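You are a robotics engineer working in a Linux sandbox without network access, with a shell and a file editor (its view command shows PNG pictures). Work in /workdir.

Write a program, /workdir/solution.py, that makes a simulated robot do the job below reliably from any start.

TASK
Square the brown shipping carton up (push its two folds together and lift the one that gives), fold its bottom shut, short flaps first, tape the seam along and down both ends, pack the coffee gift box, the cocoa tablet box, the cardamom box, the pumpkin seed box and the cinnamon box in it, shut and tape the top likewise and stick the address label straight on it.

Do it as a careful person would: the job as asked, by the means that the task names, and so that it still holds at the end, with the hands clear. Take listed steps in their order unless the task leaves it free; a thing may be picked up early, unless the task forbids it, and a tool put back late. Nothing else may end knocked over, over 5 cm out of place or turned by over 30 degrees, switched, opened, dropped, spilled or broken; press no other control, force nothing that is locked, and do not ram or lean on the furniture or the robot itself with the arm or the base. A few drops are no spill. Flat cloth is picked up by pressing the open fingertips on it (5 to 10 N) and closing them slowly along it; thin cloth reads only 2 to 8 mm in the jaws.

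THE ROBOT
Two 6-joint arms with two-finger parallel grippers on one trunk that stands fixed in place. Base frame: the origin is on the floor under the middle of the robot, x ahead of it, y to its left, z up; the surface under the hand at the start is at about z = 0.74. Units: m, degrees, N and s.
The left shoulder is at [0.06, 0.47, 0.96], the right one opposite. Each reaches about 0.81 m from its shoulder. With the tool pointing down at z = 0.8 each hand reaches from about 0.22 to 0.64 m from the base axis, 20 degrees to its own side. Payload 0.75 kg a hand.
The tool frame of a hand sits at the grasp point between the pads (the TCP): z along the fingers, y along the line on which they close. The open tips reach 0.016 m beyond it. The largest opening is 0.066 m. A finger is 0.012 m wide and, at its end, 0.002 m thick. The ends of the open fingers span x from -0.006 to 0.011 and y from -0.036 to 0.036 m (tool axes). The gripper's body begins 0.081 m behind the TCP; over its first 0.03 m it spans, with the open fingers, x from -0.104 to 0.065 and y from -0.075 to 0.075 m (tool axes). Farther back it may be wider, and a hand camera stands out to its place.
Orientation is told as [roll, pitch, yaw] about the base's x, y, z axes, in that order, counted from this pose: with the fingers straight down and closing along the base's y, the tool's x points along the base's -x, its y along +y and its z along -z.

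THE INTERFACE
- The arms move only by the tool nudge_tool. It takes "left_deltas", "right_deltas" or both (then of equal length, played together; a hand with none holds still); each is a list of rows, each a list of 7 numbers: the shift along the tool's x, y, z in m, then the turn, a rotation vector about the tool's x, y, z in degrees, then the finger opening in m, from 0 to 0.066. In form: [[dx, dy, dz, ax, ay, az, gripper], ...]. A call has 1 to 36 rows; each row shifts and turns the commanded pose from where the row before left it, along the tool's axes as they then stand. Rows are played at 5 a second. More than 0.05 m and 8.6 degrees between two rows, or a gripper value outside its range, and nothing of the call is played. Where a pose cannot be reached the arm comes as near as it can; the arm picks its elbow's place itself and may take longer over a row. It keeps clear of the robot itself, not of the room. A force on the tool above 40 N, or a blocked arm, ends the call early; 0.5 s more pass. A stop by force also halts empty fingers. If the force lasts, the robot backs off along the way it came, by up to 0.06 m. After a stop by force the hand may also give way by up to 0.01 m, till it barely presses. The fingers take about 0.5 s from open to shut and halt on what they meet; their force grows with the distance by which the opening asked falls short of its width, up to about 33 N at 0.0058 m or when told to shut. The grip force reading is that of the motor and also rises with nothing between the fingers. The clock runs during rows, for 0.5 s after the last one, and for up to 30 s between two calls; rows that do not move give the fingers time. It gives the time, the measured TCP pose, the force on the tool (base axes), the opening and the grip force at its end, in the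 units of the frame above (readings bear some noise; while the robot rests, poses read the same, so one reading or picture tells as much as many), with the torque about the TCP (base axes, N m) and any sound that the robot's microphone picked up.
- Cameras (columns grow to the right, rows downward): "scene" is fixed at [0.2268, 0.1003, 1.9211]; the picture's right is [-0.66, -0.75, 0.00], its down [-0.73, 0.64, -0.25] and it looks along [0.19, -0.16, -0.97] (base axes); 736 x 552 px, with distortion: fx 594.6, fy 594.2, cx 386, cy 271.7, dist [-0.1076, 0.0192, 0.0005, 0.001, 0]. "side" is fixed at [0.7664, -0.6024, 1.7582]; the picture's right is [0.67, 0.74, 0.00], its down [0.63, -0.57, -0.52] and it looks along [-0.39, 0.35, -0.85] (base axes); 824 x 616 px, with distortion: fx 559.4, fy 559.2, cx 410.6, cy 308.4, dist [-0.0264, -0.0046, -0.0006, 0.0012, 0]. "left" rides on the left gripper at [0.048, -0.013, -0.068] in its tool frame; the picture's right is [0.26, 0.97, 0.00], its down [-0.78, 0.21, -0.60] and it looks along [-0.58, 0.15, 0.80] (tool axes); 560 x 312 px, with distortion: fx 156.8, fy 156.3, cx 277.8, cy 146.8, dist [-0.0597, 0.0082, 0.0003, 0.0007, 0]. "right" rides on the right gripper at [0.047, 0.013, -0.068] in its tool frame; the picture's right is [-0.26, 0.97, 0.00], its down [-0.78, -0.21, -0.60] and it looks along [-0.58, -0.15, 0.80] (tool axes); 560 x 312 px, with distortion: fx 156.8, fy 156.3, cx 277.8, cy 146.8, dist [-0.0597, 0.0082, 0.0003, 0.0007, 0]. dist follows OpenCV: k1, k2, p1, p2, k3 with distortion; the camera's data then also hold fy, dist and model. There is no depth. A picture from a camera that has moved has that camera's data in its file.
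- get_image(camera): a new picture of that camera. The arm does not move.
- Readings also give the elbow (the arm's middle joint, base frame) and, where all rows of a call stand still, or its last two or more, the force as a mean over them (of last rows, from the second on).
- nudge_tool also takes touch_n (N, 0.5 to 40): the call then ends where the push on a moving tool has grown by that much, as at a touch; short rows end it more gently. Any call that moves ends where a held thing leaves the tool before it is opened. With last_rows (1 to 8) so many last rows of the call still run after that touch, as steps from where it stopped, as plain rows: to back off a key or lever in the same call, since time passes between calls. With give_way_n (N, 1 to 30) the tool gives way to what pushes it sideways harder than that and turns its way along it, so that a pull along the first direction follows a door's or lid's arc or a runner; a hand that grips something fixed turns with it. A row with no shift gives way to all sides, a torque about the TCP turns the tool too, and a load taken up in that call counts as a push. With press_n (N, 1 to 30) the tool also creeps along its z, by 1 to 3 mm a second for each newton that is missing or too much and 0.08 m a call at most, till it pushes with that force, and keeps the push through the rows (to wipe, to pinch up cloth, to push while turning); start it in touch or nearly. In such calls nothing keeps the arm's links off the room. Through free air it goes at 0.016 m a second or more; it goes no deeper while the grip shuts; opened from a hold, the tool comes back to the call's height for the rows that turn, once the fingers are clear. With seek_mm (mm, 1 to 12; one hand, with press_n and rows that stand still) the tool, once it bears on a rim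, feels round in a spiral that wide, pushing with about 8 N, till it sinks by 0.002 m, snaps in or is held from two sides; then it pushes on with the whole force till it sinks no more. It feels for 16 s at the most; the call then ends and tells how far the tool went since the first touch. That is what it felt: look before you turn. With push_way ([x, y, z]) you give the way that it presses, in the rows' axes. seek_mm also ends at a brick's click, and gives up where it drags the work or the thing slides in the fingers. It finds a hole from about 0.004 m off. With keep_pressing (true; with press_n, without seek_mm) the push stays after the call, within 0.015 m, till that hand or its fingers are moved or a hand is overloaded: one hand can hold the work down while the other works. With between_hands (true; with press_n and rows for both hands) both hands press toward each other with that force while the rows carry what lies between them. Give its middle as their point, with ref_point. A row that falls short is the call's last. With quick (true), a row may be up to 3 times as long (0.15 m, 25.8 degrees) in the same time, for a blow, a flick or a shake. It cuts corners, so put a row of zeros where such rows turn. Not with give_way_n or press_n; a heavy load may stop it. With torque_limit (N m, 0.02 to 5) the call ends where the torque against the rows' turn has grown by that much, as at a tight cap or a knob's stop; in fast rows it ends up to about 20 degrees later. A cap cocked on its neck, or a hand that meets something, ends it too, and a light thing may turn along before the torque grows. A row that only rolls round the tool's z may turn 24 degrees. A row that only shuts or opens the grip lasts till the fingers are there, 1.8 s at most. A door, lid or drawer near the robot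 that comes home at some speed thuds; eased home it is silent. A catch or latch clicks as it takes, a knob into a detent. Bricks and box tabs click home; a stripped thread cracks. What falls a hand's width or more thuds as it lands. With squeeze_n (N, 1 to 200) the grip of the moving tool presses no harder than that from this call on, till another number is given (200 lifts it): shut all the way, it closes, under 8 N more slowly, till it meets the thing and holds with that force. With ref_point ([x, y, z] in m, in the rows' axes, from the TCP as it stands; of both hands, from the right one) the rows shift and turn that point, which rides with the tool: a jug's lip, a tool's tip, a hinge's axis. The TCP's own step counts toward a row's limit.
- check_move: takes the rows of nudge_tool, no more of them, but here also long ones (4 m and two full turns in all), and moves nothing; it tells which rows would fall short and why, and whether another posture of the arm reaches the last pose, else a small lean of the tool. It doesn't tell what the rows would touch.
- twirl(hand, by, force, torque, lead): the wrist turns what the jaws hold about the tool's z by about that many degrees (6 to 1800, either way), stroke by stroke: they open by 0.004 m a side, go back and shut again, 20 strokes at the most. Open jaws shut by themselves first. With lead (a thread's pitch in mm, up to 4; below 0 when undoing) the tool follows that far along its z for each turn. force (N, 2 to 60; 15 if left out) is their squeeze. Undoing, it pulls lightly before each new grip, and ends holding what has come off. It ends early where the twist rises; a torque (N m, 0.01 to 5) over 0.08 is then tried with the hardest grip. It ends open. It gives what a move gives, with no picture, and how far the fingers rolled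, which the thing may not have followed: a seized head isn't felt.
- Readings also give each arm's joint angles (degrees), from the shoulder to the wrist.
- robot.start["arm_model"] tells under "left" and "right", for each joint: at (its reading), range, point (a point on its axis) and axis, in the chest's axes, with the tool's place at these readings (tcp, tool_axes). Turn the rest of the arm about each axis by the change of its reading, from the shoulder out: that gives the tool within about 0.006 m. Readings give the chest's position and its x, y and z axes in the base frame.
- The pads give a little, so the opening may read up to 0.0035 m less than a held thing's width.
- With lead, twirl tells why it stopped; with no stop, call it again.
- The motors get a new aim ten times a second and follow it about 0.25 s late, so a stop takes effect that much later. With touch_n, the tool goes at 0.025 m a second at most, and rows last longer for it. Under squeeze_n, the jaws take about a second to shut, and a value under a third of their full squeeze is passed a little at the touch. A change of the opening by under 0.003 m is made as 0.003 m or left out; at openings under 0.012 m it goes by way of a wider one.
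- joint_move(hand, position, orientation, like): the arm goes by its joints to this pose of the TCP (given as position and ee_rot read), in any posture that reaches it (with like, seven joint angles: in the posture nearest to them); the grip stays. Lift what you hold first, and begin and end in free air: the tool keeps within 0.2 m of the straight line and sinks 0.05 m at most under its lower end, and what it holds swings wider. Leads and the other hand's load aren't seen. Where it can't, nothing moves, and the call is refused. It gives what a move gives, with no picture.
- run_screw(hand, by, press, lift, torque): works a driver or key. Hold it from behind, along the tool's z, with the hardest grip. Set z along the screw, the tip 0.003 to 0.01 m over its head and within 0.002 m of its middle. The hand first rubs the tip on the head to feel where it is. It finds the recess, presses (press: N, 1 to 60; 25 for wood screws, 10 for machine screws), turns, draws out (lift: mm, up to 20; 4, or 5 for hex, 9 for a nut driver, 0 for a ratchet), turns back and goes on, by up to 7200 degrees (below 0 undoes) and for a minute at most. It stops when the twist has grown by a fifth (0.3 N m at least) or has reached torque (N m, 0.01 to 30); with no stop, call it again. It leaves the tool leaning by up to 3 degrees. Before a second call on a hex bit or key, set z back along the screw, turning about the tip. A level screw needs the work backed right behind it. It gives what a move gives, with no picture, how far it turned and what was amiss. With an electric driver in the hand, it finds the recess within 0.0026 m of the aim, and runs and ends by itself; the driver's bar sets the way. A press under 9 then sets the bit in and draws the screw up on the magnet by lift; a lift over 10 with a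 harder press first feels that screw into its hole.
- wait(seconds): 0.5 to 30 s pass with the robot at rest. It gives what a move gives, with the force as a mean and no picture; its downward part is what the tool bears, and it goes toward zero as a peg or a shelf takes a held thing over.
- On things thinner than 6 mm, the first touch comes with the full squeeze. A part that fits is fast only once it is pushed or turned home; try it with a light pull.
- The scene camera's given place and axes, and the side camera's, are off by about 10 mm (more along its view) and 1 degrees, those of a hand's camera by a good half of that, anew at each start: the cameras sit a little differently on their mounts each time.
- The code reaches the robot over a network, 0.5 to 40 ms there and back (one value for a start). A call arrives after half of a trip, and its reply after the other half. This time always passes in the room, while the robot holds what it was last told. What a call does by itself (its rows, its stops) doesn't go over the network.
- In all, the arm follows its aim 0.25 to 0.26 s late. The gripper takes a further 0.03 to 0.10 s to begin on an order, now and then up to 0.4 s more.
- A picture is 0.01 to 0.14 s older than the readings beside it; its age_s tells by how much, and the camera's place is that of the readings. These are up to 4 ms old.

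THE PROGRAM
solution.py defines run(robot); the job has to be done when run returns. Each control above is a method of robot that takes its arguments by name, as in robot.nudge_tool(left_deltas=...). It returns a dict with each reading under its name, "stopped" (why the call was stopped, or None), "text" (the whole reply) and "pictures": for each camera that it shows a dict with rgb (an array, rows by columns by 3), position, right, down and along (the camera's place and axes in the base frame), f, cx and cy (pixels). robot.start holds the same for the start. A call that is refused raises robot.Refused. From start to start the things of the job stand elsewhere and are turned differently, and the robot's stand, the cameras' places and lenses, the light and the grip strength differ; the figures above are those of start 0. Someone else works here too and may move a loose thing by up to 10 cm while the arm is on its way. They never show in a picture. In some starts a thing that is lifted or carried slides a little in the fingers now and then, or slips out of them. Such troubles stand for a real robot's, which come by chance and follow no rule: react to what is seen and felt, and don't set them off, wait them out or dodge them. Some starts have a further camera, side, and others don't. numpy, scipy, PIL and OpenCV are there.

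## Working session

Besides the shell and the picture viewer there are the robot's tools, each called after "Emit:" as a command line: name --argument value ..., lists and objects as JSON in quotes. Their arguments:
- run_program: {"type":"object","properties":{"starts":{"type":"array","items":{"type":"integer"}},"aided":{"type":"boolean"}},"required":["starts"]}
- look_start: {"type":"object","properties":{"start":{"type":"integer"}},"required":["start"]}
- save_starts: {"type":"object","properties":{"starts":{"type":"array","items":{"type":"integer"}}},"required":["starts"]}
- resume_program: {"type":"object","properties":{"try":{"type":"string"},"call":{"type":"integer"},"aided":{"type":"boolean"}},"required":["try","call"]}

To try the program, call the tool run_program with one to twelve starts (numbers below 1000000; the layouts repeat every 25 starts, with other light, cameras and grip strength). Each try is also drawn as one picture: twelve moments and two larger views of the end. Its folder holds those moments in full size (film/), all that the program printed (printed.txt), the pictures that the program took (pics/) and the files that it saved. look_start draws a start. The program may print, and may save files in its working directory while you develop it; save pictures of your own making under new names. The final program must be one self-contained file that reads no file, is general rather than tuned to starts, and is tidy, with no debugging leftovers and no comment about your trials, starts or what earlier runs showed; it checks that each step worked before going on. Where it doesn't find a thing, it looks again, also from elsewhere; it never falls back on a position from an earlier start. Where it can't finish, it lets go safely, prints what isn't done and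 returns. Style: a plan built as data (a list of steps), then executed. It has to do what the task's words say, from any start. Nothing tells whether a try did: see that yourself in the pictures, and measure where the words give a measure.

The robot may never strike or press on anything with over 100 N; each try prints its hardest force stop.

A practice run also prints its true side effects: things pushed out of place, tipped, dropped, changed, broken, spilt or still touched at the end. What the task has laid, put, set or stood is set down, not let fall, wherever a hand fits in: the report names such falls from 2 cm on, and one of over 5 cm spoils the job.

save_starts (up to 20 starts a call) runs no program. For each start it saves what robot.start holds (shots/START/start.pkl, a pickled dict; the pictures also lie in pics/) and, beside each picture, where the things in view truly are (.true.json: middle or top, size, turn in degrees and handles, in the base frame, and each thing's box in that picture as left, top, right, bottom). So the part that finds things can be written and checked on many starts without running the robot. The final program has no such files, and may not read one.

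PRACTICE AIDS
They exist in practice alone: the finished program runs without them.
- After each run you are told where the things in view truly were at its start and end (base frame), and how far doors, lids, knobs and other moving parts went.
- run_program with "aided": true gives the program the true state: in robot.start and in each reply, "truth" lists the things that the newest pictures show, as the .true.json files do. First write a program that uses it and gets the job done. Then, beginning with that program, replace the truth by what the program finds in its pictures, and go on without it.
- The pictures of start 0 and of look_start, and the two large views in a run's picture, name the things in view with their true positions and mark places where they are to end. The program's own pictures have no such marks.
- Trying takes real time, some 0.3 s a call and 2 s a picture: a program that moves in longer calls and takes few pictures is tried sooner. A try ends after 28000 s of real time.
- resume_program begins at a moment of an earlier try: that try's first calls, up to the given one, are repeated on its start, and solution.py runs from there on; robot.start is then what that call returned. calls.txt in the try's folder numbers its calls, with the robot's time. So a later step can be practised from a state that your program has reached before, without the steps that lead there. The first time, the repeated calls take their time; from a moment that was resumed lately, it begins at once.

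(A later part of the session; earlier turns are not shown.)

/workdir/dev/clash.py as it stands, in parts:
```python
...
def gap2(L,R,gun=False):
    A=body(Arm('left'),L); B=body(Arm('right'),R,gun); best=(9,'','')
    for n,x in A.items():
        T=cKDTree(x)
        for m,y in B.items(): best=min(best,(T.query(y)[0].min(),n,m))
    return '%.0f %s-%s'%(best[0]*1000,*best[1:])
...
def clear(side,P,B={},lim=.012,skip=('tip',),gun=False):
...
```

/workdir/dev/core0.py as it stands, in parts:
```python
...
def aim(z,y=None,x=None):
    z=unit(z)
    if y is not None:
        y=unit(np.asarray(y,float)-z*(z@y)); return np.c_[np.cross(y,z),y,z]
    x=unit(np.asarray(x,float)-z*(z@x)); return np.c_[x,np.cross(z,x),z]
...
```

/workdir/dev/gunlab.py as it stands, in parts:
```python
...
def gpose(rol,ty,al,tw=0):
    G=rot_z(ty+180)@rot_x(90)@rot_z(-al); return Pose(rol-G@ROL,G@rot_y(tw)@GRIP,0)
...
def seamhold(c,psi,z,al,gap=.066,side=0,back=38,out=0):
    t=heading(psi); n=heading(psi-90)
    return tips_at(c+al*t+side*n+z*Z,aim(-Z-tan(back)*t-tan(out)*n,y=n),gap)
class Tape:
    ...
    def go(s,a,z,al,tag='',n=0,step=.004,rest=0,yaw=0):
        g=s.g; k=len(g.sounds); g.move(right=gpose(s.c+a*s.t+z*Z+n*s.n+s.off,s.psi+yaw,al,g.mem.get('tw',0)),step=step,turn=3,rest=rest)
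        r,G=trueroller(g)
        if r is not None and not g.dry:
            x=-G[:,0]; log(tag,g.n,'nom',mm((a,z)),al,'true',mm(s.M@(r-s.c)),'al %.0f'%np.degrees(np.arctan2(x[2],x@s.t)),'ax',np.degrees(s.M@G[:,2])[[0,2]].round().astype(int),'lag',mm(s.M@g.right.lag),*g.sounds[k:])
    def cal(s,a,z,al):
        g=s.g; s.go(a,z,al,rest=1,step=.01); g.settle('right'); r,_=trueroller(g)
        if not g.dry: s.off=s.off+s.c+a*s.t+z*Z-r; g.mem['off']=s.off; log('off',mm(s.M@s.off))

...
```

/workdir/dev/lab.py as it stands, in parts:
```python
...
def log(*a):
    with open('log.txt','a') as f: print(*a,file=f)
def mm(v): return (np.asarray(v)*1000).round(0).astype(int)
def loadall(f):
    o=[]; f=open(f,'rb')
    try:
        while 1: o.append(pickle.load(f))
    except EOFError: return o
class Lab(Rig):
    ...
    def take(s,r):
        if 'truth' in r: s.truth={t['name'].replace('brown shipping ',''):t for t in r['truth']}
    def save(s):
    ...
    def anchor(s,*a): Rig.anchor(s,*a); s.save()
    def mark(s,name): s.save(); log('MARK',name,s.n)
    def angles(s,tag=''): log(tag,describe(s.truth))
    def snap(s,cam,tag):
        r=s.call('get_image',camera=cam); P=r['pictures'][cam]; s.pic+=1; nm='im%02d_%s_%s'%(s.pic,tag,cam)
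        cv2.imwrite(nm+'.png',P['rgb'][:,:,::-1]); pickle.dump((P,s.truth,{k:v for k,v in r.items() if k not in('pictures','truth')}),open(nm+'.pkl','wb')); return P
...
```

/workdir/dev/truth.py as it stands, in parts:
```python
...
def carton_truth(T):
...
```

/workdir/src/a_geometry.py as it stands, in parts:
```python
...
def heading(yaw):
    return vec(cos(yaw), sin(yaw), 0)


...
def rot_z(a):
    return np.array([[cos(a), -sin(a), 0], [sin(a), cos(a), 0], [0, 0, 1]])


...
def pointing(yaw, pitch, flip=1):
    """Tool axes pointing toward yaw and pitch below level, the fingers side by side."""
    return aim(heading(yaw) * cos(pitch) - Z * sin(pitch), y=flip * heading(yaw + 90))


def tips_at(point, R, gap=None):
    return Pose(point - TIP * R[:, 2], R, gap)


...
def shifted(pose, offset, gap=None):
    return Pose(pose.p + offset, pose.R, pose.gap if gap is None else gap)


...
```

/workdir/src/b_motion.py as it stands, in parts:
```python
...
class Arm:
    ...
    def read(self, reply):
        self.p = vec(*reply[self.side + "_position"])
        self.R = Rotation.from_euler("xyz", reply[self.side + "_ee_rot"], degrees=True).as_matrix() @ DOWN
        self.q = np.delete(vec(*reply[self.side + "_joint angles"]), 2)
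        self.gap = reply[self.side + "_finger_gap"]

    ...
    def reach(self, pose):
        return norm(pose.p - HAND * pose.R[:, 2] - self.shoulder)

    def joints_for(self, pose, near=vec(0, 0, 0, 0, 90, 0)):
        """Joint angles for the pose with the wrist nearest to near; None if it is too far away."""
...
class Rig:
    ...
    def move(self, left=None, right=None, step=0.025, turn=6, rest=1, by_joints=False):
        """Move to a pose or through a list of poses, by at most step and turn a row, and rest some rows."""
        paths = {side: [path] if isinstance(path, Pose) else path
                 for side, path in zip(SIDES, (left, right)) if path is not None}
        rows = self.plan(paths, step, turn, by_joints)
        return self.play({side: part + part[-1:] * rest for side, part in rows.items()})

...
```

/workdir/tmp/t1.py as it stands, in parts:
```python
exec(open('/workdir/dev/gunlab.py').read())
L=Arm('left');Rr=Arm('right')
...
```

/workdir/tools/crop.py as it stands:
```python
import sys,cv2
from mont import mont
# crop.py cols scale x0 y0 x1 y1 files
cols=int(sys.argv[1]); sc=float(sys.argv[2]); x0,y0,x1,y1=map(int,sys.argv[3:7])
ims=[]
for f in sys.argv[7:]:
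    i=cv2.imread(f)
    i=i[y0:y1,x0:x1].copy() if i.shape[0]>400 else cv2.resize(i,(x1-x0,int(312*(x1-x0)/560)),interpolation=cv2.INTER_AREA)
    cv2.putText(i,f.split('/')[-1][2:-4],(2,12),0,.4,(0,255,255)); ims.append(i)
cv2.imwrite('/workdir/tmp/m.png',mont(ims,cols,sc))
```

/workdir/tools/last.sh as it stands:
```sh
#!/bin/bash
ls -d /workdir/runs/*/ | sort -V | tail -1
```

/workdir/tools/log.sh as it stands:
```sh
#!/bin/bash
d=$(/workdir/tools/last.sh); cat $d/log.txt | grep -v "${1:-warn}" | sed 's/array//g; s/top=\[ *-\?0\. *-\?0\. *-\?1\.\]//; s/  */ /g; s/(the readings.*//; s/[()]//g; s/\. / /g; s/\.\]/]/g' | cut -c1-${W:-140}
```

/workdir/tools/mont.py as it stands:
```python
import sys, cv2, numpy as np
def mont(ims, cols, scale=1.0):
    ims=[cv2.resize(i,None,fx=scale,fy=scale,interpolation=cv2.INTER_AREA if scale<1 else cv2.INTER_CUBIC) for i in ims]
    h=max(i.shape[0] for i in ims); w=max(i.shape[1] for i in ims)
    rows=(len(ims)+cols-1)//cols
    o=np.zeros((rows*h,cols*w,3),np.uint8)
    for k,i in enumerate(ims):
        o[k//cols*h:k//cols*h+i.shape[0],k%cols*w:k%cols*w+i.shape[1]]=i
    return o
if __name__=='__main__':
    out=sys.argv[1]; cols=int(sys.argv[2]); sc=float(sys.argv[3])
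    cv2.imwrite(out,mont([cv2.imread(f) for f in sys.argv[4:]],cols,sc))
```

```bash
cd /workdir && W=150 tools/log.sh | head -22; python tools/crop.py 3 1.0 330 60 640 400 runs/054_start0/im0*side.png
```

```text
DRY left [ 43 11 934] [ -7 3 -21]
left [ 72 -3 936]
 th=90.8 c=[ 0.425 -0.064 0.876] long=[-0.75 0.66 0 ] bb=90 fb=90 lb=94 rb=95 lt=-1
 165 nom [-170 885] 85 true [-170 5 887] al 87 ax [ 1 -1] lag [0 0 6]
off [-1 -1 6]
 168 nom [-160 885] 85 true [-160 -1 881] al 87 ax [1 1] lag [-1 1 -7]
off [-3 -3 3]
MARK cal 169
 170 nom [-127 885] 85 true [-144 0 886] al 84 ax [ 2 -1] lag [-6 -2 2]
 171 nom [-127 920] 72 true [-141 0 920] al 72 ax [ 2 -1] lag [-5 -2 1]
 172 nom [-124 932] 58 true [-137 1 932] al 58 ax [ 1 -1] lag [-5 -1 2]
 173 nom [-116 936] 50 true [-132 3 940] al 49 ax [ 1 -2] lag [-8 0 4]
 174 nom [-90 935] 48 true [-120 6 946] al 43 ax [ 0 -3] lag [-12 -1 4] rip
 175 nom [-50 935] 46 true [-101 9 965] al 34 ax [-1 -4] lag [-14 -2 8]
MARK top 175
STOP 179 stopped in row 4 left hand: the held thing left the tool; the commanded pose is now the 
MARK side 181
DRY 0.509539262881369 [ 0 -4 22]
 182 nom [-20 935] 42 true [-36 16 944] al 42 ax [-3 -5] lag [-9 -3 11]
 183 nom [ 40 935] 38 true [-29 13 969] al 25 ax [-2 -5] lag [-33 1 7]
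 184 nom [100 935] 34 true [ 60 23 977] al 24 ax [-6 -6] lag [-12 -3 18]
MARK end 184
```

View /workdir/tmp/m.png

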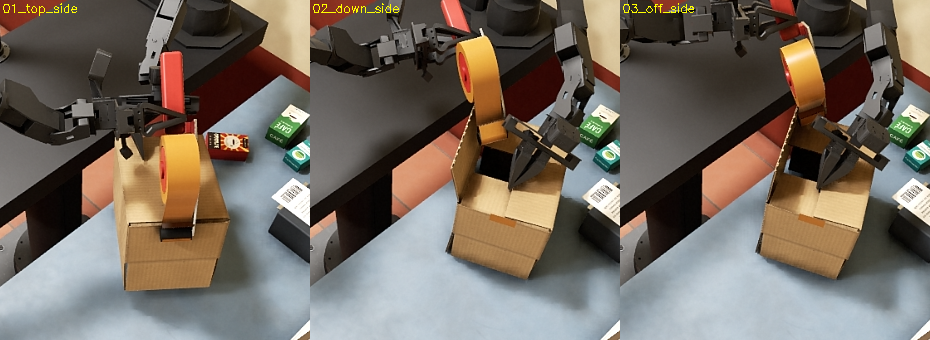

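```bash
cd /workdir && ls runs/04[3-9]*/im* runs/05[01]*/im* 2>/dev/null | grep png | tr '\n' ' ' | sed 's#runs/##g; s#_start0##g'; echo; cut -c1-130 runs/045_start0/log.txt | tail -22; cut -c1-130 runs/046_start0/log.txt | head -24
```

```text
043/im01_a_side.png 043/im02_press_side.png 043/im03_up_side.png 044/im01_a_side.png 044/im02_pre_side.png 045/im01_a_side.png 045/im02_lift_side.png 045/im03_top_side.png 045/im04_down_side.png 045/im05_cut_side.png 045/im06_off_side.png 045/im07_off_left.png 046/im01_g0_left.png 046/im02_g1_left.png 046/im03_g2_left.png 046/im04_g3_left.png 049/im01_a_side.png 049/im02_top_side.png 049/im03_down_side.png 049/im04_off_side.png 049/im05_off_scene.png 051/im01_a_side.png 051/im02_near_side.png 
top 156 rol [-27.  -2. 950.] F [-10.   6.   4.] in 7 be 4 c [-0. -0.] {'bb': 90, 'fb': 90}
MARK mid call 156
lift 157 rol [-25.   0. 951.] F [-7.  5.  4.] in 8 be 4 c [1. 3.] {'bb': 90, 'fb': 90}
DRY [ 48.  37.  55.  17.  58. -54.]
side 161 rol [-24.  -0. 950.] F [-6.  3.  3.] in 7 be 4 c [-0. -2.] {'bb': 90, 'fb': 90}
MARK side call 161
SND 162 heard: rip
top 162 rol [ 29.  -3. 949.] F [-9.  5.  3.] in 9 be -3 c [-0. -1.] {'bb': 90, 'fb': 90}
top 163 rol [ 92.   0. 948.] F [-6.  9.  0.] in 9 be -4 c [-0. -1.] {'bb': 90, 'fb': 90}
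SND 165 heard: snap
top 165 rol [123.  -1. 945.] F [-4.  9. -4.] in 9 be -5 c [-0. -1.] {'bb': 90, 'fb': 90}
MARK end call 165
corner 166 rol [134.  -2. 939.] F [-3.  8. -4.] in 8 be -5 c [-0. -1.] {'bb': 90, 'fb': 90}
down 167 rol [130.   1. 936.] F [3. 0. 4.] in 7 be -5 c [-0. -1.] {'bb': 90, 'fb': 90}
down 168 rol [131.  14. 934.] F [10.  2. 17.] in 8 be -10 c [-0. -1.] {'bb': 90, 'fb': 90}
MARK down call 169
cut55 170 rol [131.  15. 934.] F [12.  0. 13.] in 9 be -11 c [-0. -1.] {'bb': 90, 'fb': 90}
cut65 171 rol [127.  11. 934.] F [ 9. -6. 14.] in 9 be -9 c [-0. -1.] {'bb': 90, 'fb': 90}
cut75 172 rol [122.   8. 935.] F [ 9. -6. 14.] in 8 be -8 c [-0. -1.] {'bb': 90, 'fb': 90}
cut85 173 rol [119.   8. 935.] F [ 6. -5. 17.] in 8 be -8 c [-0. -1.] {'bb': 90, 'fb': 90}
off 175 rol [145.  10. 931.] F [-6.  6. 16.] in 14 be -9 c [-0. -1.] {'bb': 90, 'fb': 90}
off 176 rol [168.  -4. 984.] F [ -1.  -1. -10.] in 7 be -4 c [-0. -1.] {'bb': 90, 'fb': 90}
DRY 0.11751863511789372
DRY 0.10083755388192481
DRY 0.12054204897106544
```

```bash
cd /workdir && cat > tmp/t2.py <<'EOF'
exec(open('/workdir/dev/gunlab.py').read())
M=np.array([heading(138),heading(48),Z])
for run,a,b in(('052',166,177),('054',168,177)):
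  for st,r in loadall('runs/%s_start0/data.pkl'%run):
    if a<=r['n']<=b and 'truth' in r:
        T={t['name'].replace('brown shipping ',''):t for t in r['truth']}; C=carton_truth(T)
        print(run,r['n'],'FR',(M@r['right_contact_force']).round(0),'TR',(M@r['right_ft_torque']).round(2),'FL',(M@r['left_contact_force']).round(0),'c',mm(M@C['c']),'tilt',np.degrees(M@C['R'][:,0])[:2].round(1))
EOF
python tmp/t2.py | uniq
```

```text
052 166 FR [-6. 11. -9.] TR [-0.21  0.05  0.14] FL [-2.  2. 11.] c [-356  232  876] tilt [0.  0.1]
052 167 FR [-3. 10. -8.] TR [-0.09  0.12 -0.01] FL [-2.  1. 11.] c [-356  232  876] tilt [0.  0.1]
052 168 FR [-5. 12. -8.] TR [ 0.08  0.17 -0.03] FL [-2.  1. 11.] c [-356  232  876] tilt [0.  0.1]
052 169 FR [-8. 11. -8.] TR [ 0.03 -0.27  0.07] FL [-2.  2. 11.] c [-356  232  876] tilt [0.  0.1]
052 170 FR [-10.  11.  -8.] TR [-0.17 -0.72  0.23] FL [-1.  2. 11.] c [-356  232  876] tilt [0.  0.1]
052 171 FR [-9. 11. -8.] TR [-0.23 -0.68  0.24] FL [-0.  1. 11.] c [-356  232  876] tilt [0.  0.3]
052 172 FR [-8. 12. -7.] TR [-0.08 -0.54  0.18] FL [-1.  2. 10.] c [-356  232  876] tilt [-0.1  0.3]
052 173 FR [-7. 11. -8.] TR [-0.12 -0.57  0.15] FL [-0.  2. 12.] c [-356  232  876] tilt [-0.1  0.3]
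052 174 FR [-5.  4.  1.] TR [-0.06 -0.69  0.1 ] FL [-1.  1. 10.] c [-356  231  876] tilt [0.  0.1]
052 175 FR [-5.  7. -2.] TR [-0.17 -0.85  0.08] FL [-1.  1. 10.] c [-356  231  876] tilt [0.  0.1]
052 176 FR [-14.  -9.  -1.] TR [-0.32 -0.56  0.37] FL [ 6.  3. 10.] c [-356  232  876] tilt [0.  0.2]
054 168 FR [-6. 10. -8.] TR [-0.2   0.05  0.19] FL [-6. -1.  8.] c [-359  237  876] tilt [0. 0.]
054 169 FR [-6. 10. -8.] TR [ 0.21  0.08 -0.03] FL [-6. -2.  8.] c [-359  237  876] tilt [0. 0.]
054 170 FR [-10.  11.  -8.] TR [-0.13 -0.61  0.21] FL [-4. -1.  7.] c [-358  237  876] tilt [-0.   0.1]
054 171 FR [-7. 13. -6.] TR [ 0.1  -0.35  0.04] FL [-4. -1.  7.] c [-357  237  878] tilt [-0.8  0. ]
054 172 FR [-6. 12. -8.] TR [-0.23 -0.29  0.18] FL [-4. -1.  7.] c [-355  237  879] tilt [-1.3  0.1]
054 173 FR [-6.  9. -5.] TR [ 0.02 -0.35  0.09] FL [-2. -0.  8.] c [-352  237  881] tilt [-2.4  0.1]
054 174 FR [-8.  8. -2.] TR [-0.08 -0.73  0.04] FL [-1.  1. 10.] c [-343  238  887] tilt [-5.7  0.3]
054 175 FR [-8. -9. -2.] TR [ 0.34 -0.82 -0.08] FL [ 2.  1. 12.] c [-330  240  895] tilt [-10.2   0.6]
054 177 FR [-1. -6. -2.] TR [ 0.12  0.11 -0.05] FL [-1.  2. -6.] c [-265  243  876] tilt [ 0. -0.]
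```

```bash
cd /workdir && cat > tmp/t1.py <<'EOF'
exec(open('/workdir/dev/gunlab.py').read())
L=Arm('left');Rr=Arm('right')
for c,psi in((vec(.419,-.068,0),140),):
  t=heading(psi); n=heading(psi-90)
  B={'carton':(c+.835*Z,rot_z(psi),vec(.122,.087,.095))}
  for flip in(1,-1):
   for az,back,a0 in((0,50,.02),(35,45,.0),(35,45,.02),(35,55,.02),(45,50,0.0),(45,55,.02)):
    H=tips_at(c+a0*t+.93*Z,pointing(psi-az+180,90-back,-flip),.066)
    print(flip,az,back,a0,'%.3f'%L.reach(H),L.joints_for(H).round(0),[gap2(H,gpose(c+a*t+z*Z,psi,al),True) for a,z,al in((-.11,.92,60),(-.09,.925,50),(-.06,.925,50))],clear('left',H,B,.008,('tip','finger')))
EOF
python tmp/t1.py
```

```text
1 0 50 0.02 0.484 [  63.   29.   85.  -45.   25. -123.] ['62 finger-rail', '22 cam-gun', '3 cam-gun'] []
1 35 45 0.0 0.519 [ 51.  34.  73.  31.  34. 136.] ['22 cam-gun', '4 cam-gun', '3 cam-gun'] []
1 35 45 0.02 0.500 [ 51.  31.  80.  33.  31. 133.] ['39 cam-gun', '3 cam-gun', '3 cam-gun'] []
1 35 55 0.02 0.472 [ 50.  29.  89.  65.  22. 102.] ['57 cam-gun', '19 cam-gun', '4 cam-gun'] ['d405-carton:7']
1 45 50 0.0 0.520 [ 47.  36.  73.  49.  38. 112.] ['26 cam-gun', '2 cam-gun', '3 tip-gun'] ['d405-carton:3']
1 45 55 0.02 0.488 [47. 32. 84. 65. 34. 95.] ['51 cam-gun', '17 cam-gun', '3 cam-gun'] ['d405-carton:7']
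-1 0 50 0.02 0.484 [ 63.  29.  85. -45.  25.  57.] ['48 d405-finger', '2 d405-finger', '3 d405-finger'] []
-1 35 45 0.0 0.519 [ 51.  34.  73.  31.  34. -44.] ['15 d405-gun', '1 d405-tip', '1 d405-gun'] []
-1 35 45 0.02 0.500 [ 51.  31.  80.  33.  31. -47.] ['31 d405-gun', '2 d405-tip', '2 d405-gun'] []
-1 35 55 0.02 0.472 [ 50.  29.  89.  65.  22. -78.] ['53 d405-gun', '12 d405-gun', '1 d405-tip'] ['cam-carton:-1']
-1 45 50 0.0 0.520 [ 47.  36.  73.  49.  38. -68.] ['24 d405-gun', '3 d405-tip', '2 d405-gun'] []
-1 45 55 0.02 0.488 [ 47.  32.  84.  65.  34. -85.] ['48 d405-gun', '12 d405-gun', '3 d405-gun'] ['cam-carton:-1']
```

```bash
cd /workdir && cat >> dev/gunlab.py <<'EOF'

def yielded(al,Fa,Fz):
    """roller displacement (t,z) and pitch change under the contact force"""
    u=vec(-sin(al+8.6),cos(al+8.6)); F=vec(Fa,Fz); s=(u@F)/280
    return F/500+s*u,-np.degrees(s/.187)
def press(T,a,z,al,Fa,Fz,tag='',**k):
    d,da=yielded(al,Fa,Fz); log('  want',mm((a,z)),al,end='') if 0 else None
    # command: TCP shifted by the arm's give, gun pitched by its own give
    T.go(a-d[0],z-d[1],al-da,'w%d,%d,%d'%(a*1000,z*1000,al)+tag,**k)
EOF
cat > solution.py <<'EOF'
exec(open('/workdir/dev/gunlab.py').read())
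def run(robot):
    g=Lab(robot,'051_start0',163); T=Tape(g); c,psi,t,n=T.c,T.psi,T.t,T.n; g.mem['tw']=6
    g.left.goal=Pose(g.left.p-.025*Z,g.left.R,.05); g.left.goal_q=g.left.joints_for(g.left.goal); g.left.trim=np.zeros(6)
    g.move(left=seamhold(c,psi,.90,.0,.05,back=48),step=.004,turn=2); log('left',mm(T.M@(g.left.tips-c))); g.angles()
    T.cal(-.17,.885,85); T.cal(-.16,.885,85); g.mark('cal')
    E=.142; S=.949
    for x in((-E,.885,84,-5,0),(-E,.925,82,-5,-2),(-.136,.943,80,-4.5,3),(-.122,S,78,-3,6),(-.09,S,76,-3,6)): press(T,*x); g.angles('   ') if 0 else None
    g.angles(); g.mark('top'); g.snap('side','top')
    g.move(left=seamhold(c,psi,.965,.02,.05,0,back=48),step=.008); g.anchor('left')
    H=lambda z:tips_at(c+.066*n+.02*t+z*Z,aim(-Z-.75*n-.7*t,y=n),0)
    g.move(left=[seamhold(c,psi,.965,.02,0,.066,back=45,out=30),H(.965)]); g.move(left=H(.908),step=.008); g.mark('side'); log('DRY',g.left.reach(g.left.goal),mm(g.left.lag))
    for x in((-.04,S,66,-3,6),(.02,S,52,-3,5),(.08,S,38,-3,5),(.115,S,30,-3,5)): press(T,*x)
    g.angles(); g.mark('end')
    for x in((.132,S-.002,28,-2,4),(.146,.935,28,0,3),(E,.92,28,3,3),(E,.90,28,5,3),(E,.88,28,5,3)): press(T,*x)
    g.angles(); g.mark('down'); g.snap('side','down')
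    for al in (36,44,52,60): press(T,E,.88,al,5,3,'cut')
    T.go(.17,.88,60); T.go(.17,.97,60,step=.01); g.snap('side','off')
    g.move(left=H(1.0)); g.snap('scene','off')
EOF
python tools/dry.py
```

```text
DRY 0.5091483299248263 [2 0 7]
dry ok
```

Emit:
resume_program --try "051_start0" --call 163 --aided true

```text
start 0: the program ran to its end; ended at 322 s after 35 calls; force stops 0; side effects: enc gun is still touched; picture: runs/055_start0/film.png
truly, at the start (base frame, m): coffee gift box middle [0.403, 0.417, 0.76], turned -174.0 degrees; brown shipping carton inside top [0.425, -0.035, 0.828], turned -90.0 degrees; cocoa tablet box middle [0.345, 0.258, 0.758], turned -48.0 degrees; cardamom box middle [0.481, 0.371, 0.755], turned 174.0 degrees; pumpkin seed box middle [0.378, -0.599, 0.756], turned -132.0 degrees; cinnamon box middle [0.569, -0.592, 0.754], turned 11.0 degrees; address label middle [0.58, 0.21, 0.815], turned -90.0 degrees; brown shipping carton back bottom flap middle [0.376, -0.205, 0.752], turned to 0.0 degrees (shut 90.0, open 0.0); brown shipping carton left bottom flap middle [0.38, 0.0, 0.749], turned to 0.0 degrees (shut 90.0, open 0.0); brown shipping carton right bottom flap middle [0.38, -0.24, 0.745], turned to -0.0 degrees (shut 90.0, open 0.0); brown shipping carton back wall middle [0.47, -0.205, 0.752], turned to 178.0 degrees (shut 90.0, open 0.0); brown shipping carton right wall middle [0.47, -0.24, 0.745], turned to 2.0 degrees (shut 90.0, open 0.0); brown shipping carton front bottom flap middle [0.376, -0.035, 0.742], turned to 0.0 degrees (shut 90.0, open 0.0); brown shipping carton left wall middle [0.47, 0.0, 0.749], turned to 2.0 degrees (shut 90.0, open 0.0); brown shipping carton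 back top flap middle [0.564, -0.205, 0.752], turned to 0.0 degrees (shut 90.0, open 0.0); brown shipping carton right top flap middle [0.56, -0.24, 0.745], turned to -0.0 degrees (shut 90.0, open 0.0)
truly, at the end (base frame, m): brown shipping carton middle [0.352, -0.125, 0.876], turned -40.0 degrees; coffee gift box middle [0.403, 0.417, 0.76], turned -174.0 degrees; brown shipping carton inside top [0.408, -0.059, 0.921], turned -40.0 degrees; cocoa tablet box middle [0.345, 0.258, 0.758], turned -48.0 degrees; cardamom box middle [0.481, 0.371, 0.755], turned 174.0 degrees; pumpkin seed box middle [0.378, -0.599, 0.756], turned -132.0 degrees; cinnamon box middle [0.569, -0.592, 0.754], turned 11.0 degrees; address label middle [0.58, 0.21, 0.815], turned -90.0 degrees; red tape gun middle [0.266, 0.065, 1.103], turned -44.0 degrees; brown shipping carton back bottom flap middle [0.435, -0.025, 0.927], turned to 90.3 degrees (shut 90.0, open 0.0); brown shipping carton back wall middle [0.463, 0.008, 0.876], turned to 89.8 degrees (shut 90.0, open 0.0); brown shipping carton left bottom flap middle [0.348, -0.008, 0.921], turned to 93.3 degrees (shut 90.0, open 0.0); brown shipping carton front bottom flap middle [0.38, -0.092, 0.927], turned to 90.3 degrees (shut 90.0, open 0.0); brown shipping carton right bottom flap middle [0.468, -0.109, 0.92], turned to 94.1 degrees (shut 90.0, open 0.0); brown shipping carton left wall middle [0.314, 0.02, 0.876], turned to 90.2 degrees (shut 90.0, open 0.0); brown shipping carton right wall middle [0.501, -0.137, 0.876], turned to 90.2 degrees (shut 90.0, open 0.0)
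truly, parts that move: brown shipping carton back bottom flap turns from 90 (shut) to 0 (open) degrees: 0 at the start, 0 to 90.3 on the way, 90.3 at the end; brown shipping carton left bottom flap turns from 90 (shut) to 0 (open) degrees: 0 at the start, 0 to 93.5 on the way, 93.3 at the end; brown shipping carton right bottom flap turns from 90 (shut) to 0 (open) degrees: -0 at the start, -0 to 96.2 on the way, 94.1 at the end; brown shipping carton back wall turns from 90 (shut) to 0 (open) degrees: 178 at the start, 89.1 to 178 on the way, 89.8 at the end; brown shipping carton right wall turns from 90 (shut) to 0 (open) degrees: 2 at the start, 2 to 90.3 on the way, 90.2 at the end; brown shipping carton front bottom flap turns from 90 (shut) to 0 (open) degrees: 0 at the start, 0 to 90.5 on the way, 90.3 at the end; brown shipping carton left wall turns from 90 (shut) to 0 (open) degrees: 2 at the start, 2 to 90.9 on the way, 90.2 at the end; brown shipping carton back top flap turns from 90 (shut) to 0 (open) degrees: 0 at the start, 0 to 0.1 on the way, 0.1 at the end
```

```bash
cd /workdir && W=150 tools/log.sh | tail -28; python tools/crop.py 3 1.0 330 60 640 400 runs/055_start0/im0*side.png
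```

```text
w-142,885,84 170 nom [-114 886] 89.46569876879173 true [-132 0 886] al 88 ax [ 2 -1] lag [-7 -2 2] rip
w-142,925,82 171 nom [-114 929] 87.49394896511376 true [-133 -2 926] al 86 ax [2 0] lag [-6 -4 -2]
w-136,943,80 172 nom [-111 937] 85.00293400870298 true [-124 0 939] al 84 ax [ 1 -1] lag [-3 -4 3] rip
w-122,949,78 173 nom [-104 936] 81.66640215184233 true [-120 2 941] al 81 ax [ 1 -2] lag [-6 -2 5]
w-90,949,76 174 nom [-71 936] 79.88610678892287 true [-73 0 946] al 81 ax [ 1 -1] lag [-1 -4 12] rip
 th=90.2 c=[ 0.408 -0.059 0.876] long=[-0.77 0.64 0 ] bb=90 fb=90 lb=93 rb=94
MARK top 174
MARK side 179
DRY 0.5091483299248263 [ 4 -4 29]
w-40,949,66 180 nom [-19 933] 70.90846565444933 true [-21 1 948] al 72 ax [ 1 -2] lag [-2 -5 16] rip rip
w20,949,52 181 nom [ 42 930] 57.54591652861863 true [ 35 5 948] al 58 ax [ 1 -4] lag [-4 -4 19] rip rip rip
w80,949,38 182 nom [101 925] 44.14448164762116 true [ 90 5 948] al 43 ax [ 1 -4] lag [-6 -2 21] rip rip
w115,949,30 183 nom [134 923] 36.32402839592548 true [122 2 948] al 34 ax [ 1 -3] lag [-4 -3 19] rip rip
 th=90.2 c=[ 0.407 -0.059 0.876] long=[-0.77 0.64 -0 ] bb=90 fb=90 lb=93 rb=94
MARK end 183
w132,947,28 184 nom [145 926] 32.81884167577709 true [134 4 948] al 30 ax [ 0 -3] lag [-4 -2 16]
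w146,935,28 185 nom [151 922] 30.63548814254008 true [152 0 927] al 33 ax [ 0 -2] lag [-3 -2 11]
w142,920,28 186 nom [137 912] 28.678201913954613 true [150 0 909] al 34 ax [-1 -2] lag [ 5 -4 11]
w142,900,28 187 nom [131 896] 27.373344428230972 true [152 -2 890] al 35 ax [-1 -1] lag [ 7 -6 14] rip
w142,880,28 188 nom [131 876] 27.373344428230972 true [152 0 869] al 35 ax [-1 -2] lag [ 8 -5 13]
 th=90.2 c=[ 0.408 -0.059 0.876] long=[-0.77 0.64 0 ] bb=90 fb=90 lb=93 rb=94
MARK down 188
w142,880,36cut 190 nom [129 877] 34.49572630771149 true [150 -2 863] al 42 ax [-1 -1] lag [ 6 -5 3]
w142,880,44cut 191 nom [126 879] 41.647387163526446 true [151 -2 867] al 49 ax [ 0 -1] lag [ 7 -4 4]
w142,880,52cut 192 nom [123 879] 48.84483895214592 true [156 -3 874] al 57 ax [-1 -1] lag [12 -6 8]
w142,880,60cut 193 nom [120 879] 56.10370236161937 true [158 -4 881] al 65 ax [-1 -1] lag [13 -7 13]
 194 nom [170 880] 60 true [188 -4 879] al 68 ax [1 0] lag [-4 -3 7]
 195 nom [170 970] 60 true [192 -5 959] al 68 ax [1 1] lag [-1 -2 -3]
```

View /workdir/tmp/m.png

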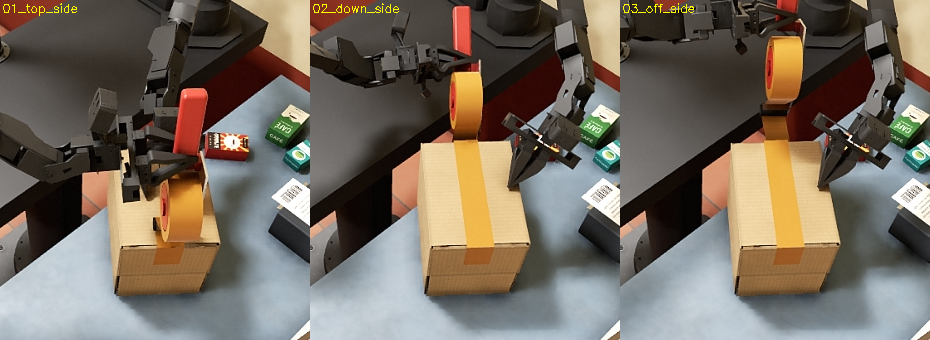

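```bash
cd /workdir && python - <<'EOF'
import cv2,glob,numpy as np
a=cv2.imread('runs/055_start0/im03_off_side.png')[60:260,410:560]
b=cv2.imread('runs/055_start0/im04_off_scene.png')[170:370,230:430]
print(sorted(glob.glob('runs/055_start0/film/*'))[-4:])
cv2.imwrite('tmp/m.png',np.hstack([cv2.resize(x,None,fx=2.6,fy=2.6,interpolation=cv2.INTER_CUBIC) for x in(a,b)]))
EOF
```

```text
['runs/055_start0/film/08_318s.png', 'runs/055_start0/film/09_322s.png', 'runs/055_start0/film/10_322s.png', 'runs/055_start0/film/11_322s.png']
```

View /workdir/tmp/m.png

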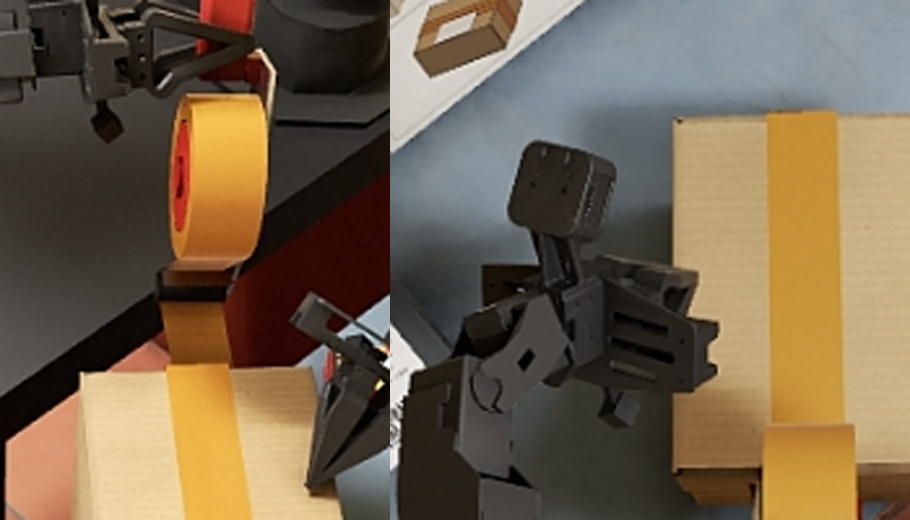

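```bash
cd /workdir && sed -i "s/mm((a,z)),al,'true'/mm((a,z)),round(al),'true'/" dev/gunlab.py && cat > solution.py <<'EOF'
exec(open('/workdir/dev/gunlab.py').read())
def run(robot):
    g=Lab(robot,'055_start0',187); T=Tape(g); c,psi,t,n=T.c,T.psi,T.t,T.n
    E=.142
    for z,al in ((.885,40),(.878,50),(.87,58),(.862,62),(.855,66),(.845,70),(.835,72)):
        press(T,E,z,al,4,3,'cut')
        if 'snap' in g.sounds: break
    g.mark('cut')
    T.go(.18,z,60); T.go(.18,.99,60,step=.01); g.snap('side','off')
    g.move(left=shifted(g.left.goal,.09*Z)); 
    g.move(right=gpose(vec(.42,-.36,1.0),150,70),left=Pose(c+.26*t+.04*n+.97*Z,pointing(psi+180,55),.066),step=.02,turn=5); g.snap('left','end'); g.snap('scene','off'); g.mark('away')
EOF
python tools/dry.py
```

```text
dry ok
```

Emit:
resume_program --try "055_start0" --call 187 --aided true

```text
start 0: the program ran to its end; ended at 332 s after 14 calls; force stops 0; side effects: enc gun is still touched; picture: runs/056_start0/film.png
truly, at the start (base frame, m): coffee gift box middle [0.403, 0.417, 0.76], turned -174.0 degrees; brown shipping carton inside top [0.425, -0.035, 0.828], turned -90.0 degrees; cocoa tablet box middle [0.345, 0.258, 0.758], turned -48.0 degrees; cardamom box middle [0.481, 0.371, 0.755], turned 174.0 degrees; pumpkin seed box middle [0.378, -0.599, 0.756], turned -132.0 degrees; cinnamon box middle [0.569, -0.592, 0.754], turned 11.0 degrees; address label middle [0.58, 0.21, 0.815], turned -90.0 degrees; brown shipping carton back bottom flap middle [0.376, -0.205, 0.752], turned to 0.0 degrees (shut 90.0, open 0.0); brown shipping carton left bottom flap middle [0.38, 0.0, 0.749], turned to 0.0 degrees (shut 90.0, open 0.0); brown shipping carton right bottom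 flap middle [0.38, -0.24, 0.745], turned to -0.0 degrees (shut 90.0, open 0.0); brown shipping carton back wall middle [0.47, -0.205, 0.752], turned to 178.0 degrees (shut 90.0, open 0.0); brown shipping carton right wall middle [0.47, -0.24, 0.745], turned to 2.0 degrees (shut 90.0, open 0.0); brown shipping carton front bottom flap middle [0.376, -0.035, 0.742], turned to 0.0 degrees (shut 90.0, open 0.0); brown shipping carton left wall middle [0.47, 0.0, 0.749], turned to 2.0 degrees (shut 90.0, open 0.0); brown shipping carton back top flap middle [0.564, -0.205, 0.752], turned to 0.0 degrees (shut 90.0, open 0.0); brown shipping carton right top flap middle [0.56, -0.24, 0.745], turned to -0.0 degrees (shut 90.0, open 0.0)
truly, at the end (base frame, m): brown shipping carton middle [0.352, -0.125, 0.876], turned -40.0 degrees; coffee gift box middle [0.403, 0.417, 0.76], turned -174.0 degrees; brown shipping carton inside top [0.408, -0.059, 0.921], turned -40.0 degrees; cocoa tablet box middle [0.345, 0.258, 0.758], turned -48.0 degrees; cardamom box middle [0.481, 0.371, 0.755], turned 174.0 degrees; pumpkin seed box middle [0.378, -0.599, 0.756], turned -132.0 degrees; cinnamon box middle [0.569, -0.592, 0.754], turned 11.0 degrees; address label middle [0.58, 0.21, 0.815], turned -90.0 degrees; red tape gun middle [0.411, -0.366, 1.143], turned -55.0 degrees; brown shipping carton left wall middle [0.314, 0.02, 0.876], turned to 90.2 degrees (shut 90.0, open 0.0); brown shipping carton left bottom flap middle [0.348, -0.008, 0.921], turned to 93.3 degrees (shut 90.0, open 0.0); brown shipping carton left top flap middle [0.314, 0.021, 0.787], turned to -1.1 degrees (shut 90.0, open 0.0); brown shipping carton back bottom flap middle [0.435, -0.025, 0.927],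 turned to 90.3 degrees (shut 90.0, open 0.0); brown shipping carton front bottom flap middle [0.38, -0.092, 0.927], turned to 90.3 degrees (shut 90.0, open 0.0); brown shipping carton back wall middle [0.463, 0.008, 0.876], turned to 89.8 degrees (shut 90.0, open 0.0); brown shipping carton back top flap middle [0.463, 0.008, 0.783], turned to 0.1 degrees (shut 90.0, open 0.0)
truly, parts that move: brown shipping carton back bottom flap turns from 90 (shut) to 0 (open) degrees: 0 at the start, 0 to 90.3 on the way, 90.3 at the end; brown shipping carton left bottom flap turns from 90 (shut) to 0 (open) degrees: 0 at the start, 0 to 93.5 on the way, 93.3 at the end; brown shipping carton right bottom flap turns from 90 (shut) to 0 (open) degrees: -0 at the start, -0 to 96.2 on the way, 94.1 at the end; brown shipping carton back wall turns from 90 (shut) to 0 (open) degrees: 178 at the start, 89.1 to 178 on the way, 89.8 at the end; brown shipping carton right wall turns from 90 (shut) to 0 (open) degrees: 2 at the start, 2 to 90.3 on the way, 90.2 at the end; brown shipping carton front bottom flap turns from 90 (shut) to 0 (open) degrees: 0 at the start, 0 to 90.5 on the way, 90.3 at the end; brown shipping carton left wall turns from 90 (shut) to 0 (open) degrees: 2 at the start, 2 to 90.9 on the way, 90.2 at the end; brown shipping carton back top flap turns from 90 (shut) to 0 (open) degrees: 0 at the start, 0 to 0.1 on the way, 0.1 at the end
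```

```bash
cd /workdir && W=150 tools/log.sh | tail -12; python - <<'EOF'
import cv2,glob,numpy as np
a=cv2.imread('runs/056_start0/im01_off_side.png')[0:312,380:600]
b=cv2.imread('runs/056_start0/im02_end_left.png')
cv2.imwrite('tmp/m.png',np.hstack([a,b]))
EOF
```

```text
w142,885,40cut 188 nom [131 881] 39 true [139 -1 870] al 44 ax [ 1 -1] lag [-2 0 0]
w142,878,50cut 189 nom [128 875] 48 true [141 -2 867] al 53 ax [ 1 -1] lag [ 0 -1 1]
w142,870,58cut 190 nom [126 868] 55 true [150 -2 868] al 62 ax [ 0 -1] lag [ 8 -5 10]
w142,862,62cut 191 nom [125 859] 59 true [153 -4 870] al 65 ax [ 0 -1] lag [13 -6 17]
w142,855,66cut 192 nom [123 852] 63 true [157 -8 871] al 69 ax [1 0] lag [16 -6 26]
w142,845,70cut 193 nom [122 841] 66 true [163 -8 872] al 73 ax [0 0] lag [21 -7 34]
w142,835,72cut 194 nom [122 831] 68 true [169 -8 869] al 75 ax [0 0] lag [26 -8 43]
MARK cut 194
 195 nom [180 835] 60 true [189 -7 836] al 65 ax [2 1] lag [-3 -2 6]
 196 nom [180 990] 60 true [190 -7 984] al 64 ax [2 1] lag [-1 -2 -2] snap
MARK away 201
```

View /workdir/tmp/m.png

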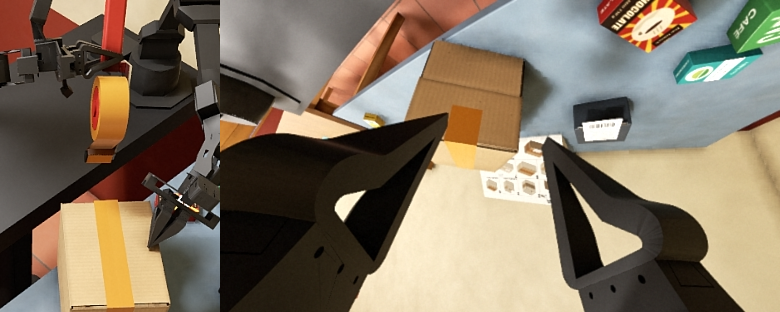

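```bash
cd /workdir && python - <<'EOF'
import cv2,glob,numpy as np
ims=[cv2.imread(f)[0:220,130:430] for f in sorted(glob.glob('runs/046_start0/im0*left.png'))]
cv2.imwrite('tmp/m.png',cv2.resize(np.vstack([np.hstack(ims[:2]),np.hstack(ims[2:])]),None,fx=1.6,fy=1.6,interpolation=cv2.INTER_CUBIC))
EOF
```

```text
(no output)
```

View /workdir/tmp/m.png

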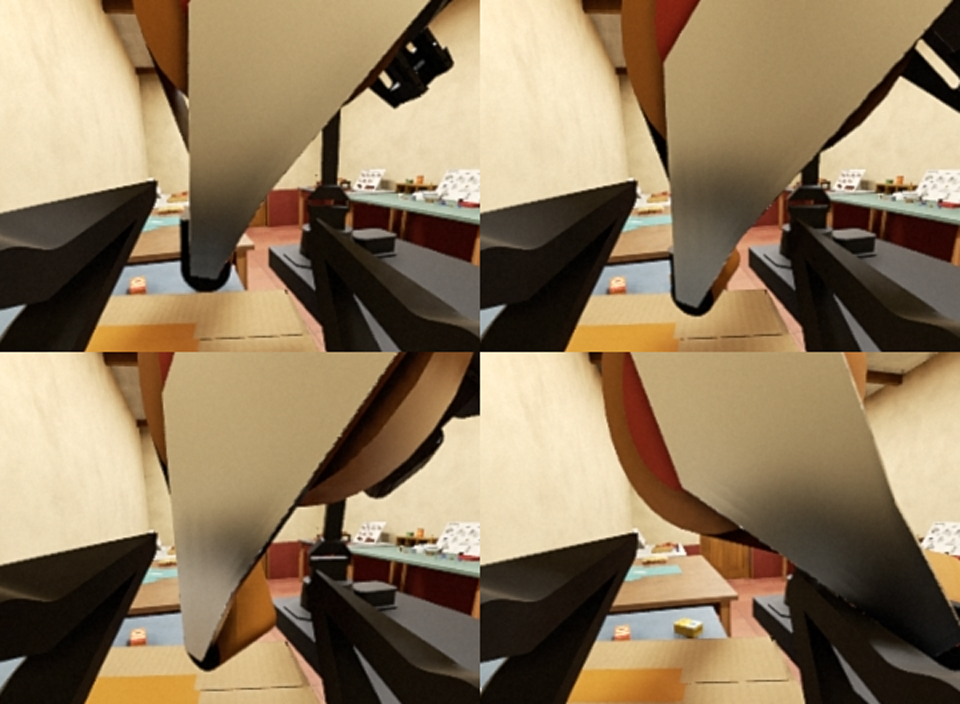

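```bash
cd /workdir && cat > solution.py <<'EOF'
exec(open('/workdir/dev/gunlab.py').read())
def run(robot):
    g=Lab(robot,'055_start0',187); T=Tape(g); c,psi,t,n=T.c,T.psi,T.t,T.n
    E=.142
    for a,z,al,F in ((E,.897,30,5),(E,.897,40,5),(E,.897,50,5),(E,.897,60,5),(E,.897,70,5),(E,.897,80,5),(E,.897,90,5),(E+.01,.897,98,3),(E+.025,.89,90,0),(E+.03,.875,75,0),(E+.02,.86,55,0),(E+.015,.84,45,0),(E+.02,.82,45,0)):
        press(T,a,z,al,F,0,'cut')
        if 'snap' in g.sounds: break
    g.mark('cut'); g.snap('side','cut')
    T.go(.19,z,60); T.go(.19,.99,60,step=.01); g.snap('side','off')
EOF
python tools/dry.py
```

```text
dry ok
```

Emit:
resume_program --try "055_start0" --call 187 --aided true

```text
start 0: the program ran to its end; ended at 316 s after 7 calls; force stops 0; side effects: enc carton back bottom is still touched; enc gun is still touched; picture: runs/057_start0/film.png
truly, at the start (base frame, m): coffee gift box middle [0.403, 0.417, 0.76], turned -174.0 degrees; brown shipping carton inside top [0.425, -0.035, 0.828], turned -90.0 degrees; cocoa tablet box middle [0.345, 0.258, 0.758], turned -48.0 degrees; cardamom box middle [0.481, 0.371, 0.755], turned 174.0 degrees; pumpkin seed box middle [0.378, -0.599, 0.756], turned -132.0 degrees; cinnamon box middle [0.569, -0.592, 0.754], turned 11.0 degrees; address label middle [0.58, 0.21, 0.815], turned -90.0 degrees; brown shipping carton back bottom flap middle [0.376, -0.205, 0.752], turned to 0.0 degrees (shut 90.0, open 0.0); brown shipping carton left bottom flap middle [0.38, 0.0, 0.749], turned to 0.0 degrees (shut 90.0, open 0.0); brown shipping carton right bottom flap middle [0.38, -0.24, 0.745], turned to -0.0 degrees (shut 90.0, open 0.0); brown shipping carton back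 wall middle [0.47, -0.205, 0.752], turned to 178.0 degrees (shut 90.0, open 0.0); brown shipping carton right wall middle [0.47, -0.24, 0.745], turned to 2.0 degrees (shut 90.0, open 0.0); brown shipping carton front bottom flap middle [0.376, -0.035, 0.742], turned to 0.0 degrees (shut 90.0, open 0.0); brown shipping carton left wall middle [0.47, 0.0, 0.749], turned to 2.0 degrees (shut 90.0, open 0.0); brown shipping carton back top flap middle [0.564, -0.205, 0.752], turned to 0.0 degrees (shut 90.0, open 0.0); brown shipping carton right top flap middle [0.56, -0.24, 0.745], turned to -0.0 degrees (shut 90.0, open 0.0)
truly, at the end (base frame, m): brown shipping carton middle [0.352, -0.125, 0.876], turned -40.0 degrees; coffee gift box middle [0.403, 0.417, 0.76], turned -174.0 degrees; brown shipping carton inside top [0.408, -0.059, 0.921], turned -40.0 degrees; cocoa tablet box middle [0.345, 0.258, 0.758], turned -48.0 degrees; cardamom box middle [0.481, 0.371, 0.755], turned 174.0 degrees; pumpkin seed box middle [0.378, -0.599, 0.756], turned -132.0 degrees; cinnamon box middle [0.569, -0.592, 0.754], turned 11.0 degrees; address label middle [0.58, 0.21, 0.815], turned -90.0 degrees; brown shipping carton back bottom flap middle [0.435, -0.025, 0.927], turned to 90.3 degrees (shut 90.0, open 0.0); brown shipping carton back wall middle [0.463, 0.008, 0.876], turned to 89.8 degrees (shut 90.0, open 0.0); red tape gun middle [0.236, 0.081, 1.123], turned -41.0 degrees; brown shipping carton left bottom flap middle [0.347, -0.007, 0.921], turned to 93.3 degrees (shut 90.0, open 0.0); brown shipping carton right bottom flap middle [0.468, -0.109, 0.92], turned to 94.1 degrees (shut 90.0, open 0.0); brown shipping carton front bottom flap middle [0.38, -0.092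, 0.927], turned to 90.3 degrees (shut 90.0, open 0.0); brown shipping carton left wall middle [0.314, 0.02, 0.876], turned to 90.2 degrees (shut 90.0, open 0.0); brown shipping carton right wall middle [0.501, -0.137, 0.876], turned to 90.2 degrees (shut 90.0, open 0.0)
truly, parts that move: brown shipping carton back bottom flap turns from 90 (shut) to 0 (open) degrees: 0 at the start, 0 to 90.3 on the way, 90.3 at the end; brown shipping carton left bottom flap turns from 90 (shut) to 0 (open) degrees: 0 at the start, 0 to 93.3 on the way, 93.3 at the end; brown shipping carton right bottom flap turns from 90 (shut) to 0 (open) degrees: -0 at the start, -0 to 94.1 on the way, 94.1 at the end; brown shipping carton back wall turns from 90 (shut) to 0 (open) degrees: 178 at the start, 89.8 to 178 on the way, 89.8 at the end; brown shipping carton right wall turns from 90 (shut) to 0 (open) degrees: 2 at the start, 2 to 90.2 on the way, 90.2 at the end; brown shipping carton front bottom flap turns from 90 (shut) to 0 (open) degrees: 0 at the start, 0 to 90.3 on the way, 90.3 at the end; brown shipping carton left wall turns from 90 (shut) to 0 (open) degrees: 2 at the start, 2 to 90.2 on the way, 90.2 at the end; brown shipping carton back top flap turns from 90 (shut) to 0 (open) degrees: 0 at the start, 0 to 0 on the way, 0 at the end
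```

```bash
cd /workdir && W=150 tools/log.sh | tail -12
```

```text
w142,897,30cut 188 nom [125 906] 27 true [138 1 888] al 33 ax [-1 -1] lag [ 2 -2 -1]
w142,897,40cut 189 nom [122 906] 36 true [138 -2 890] al 43 ax [0 0] lag [ 2 -2 -1]
w142,897,50cut 190 nom [119 905] 45 true [138 -4 892] al 52 ax [1 0] lag [ 2 -2 0] snap
MARK cut 190
 192 nom [190 897] 60 true [200 -4 897] al 65 ax [1 0] lag [-4 -2 6]
 193 nom [190 990] 60 true [205 -3 980] al 66 ax [1 0] lag [-1 -2 -4]
```

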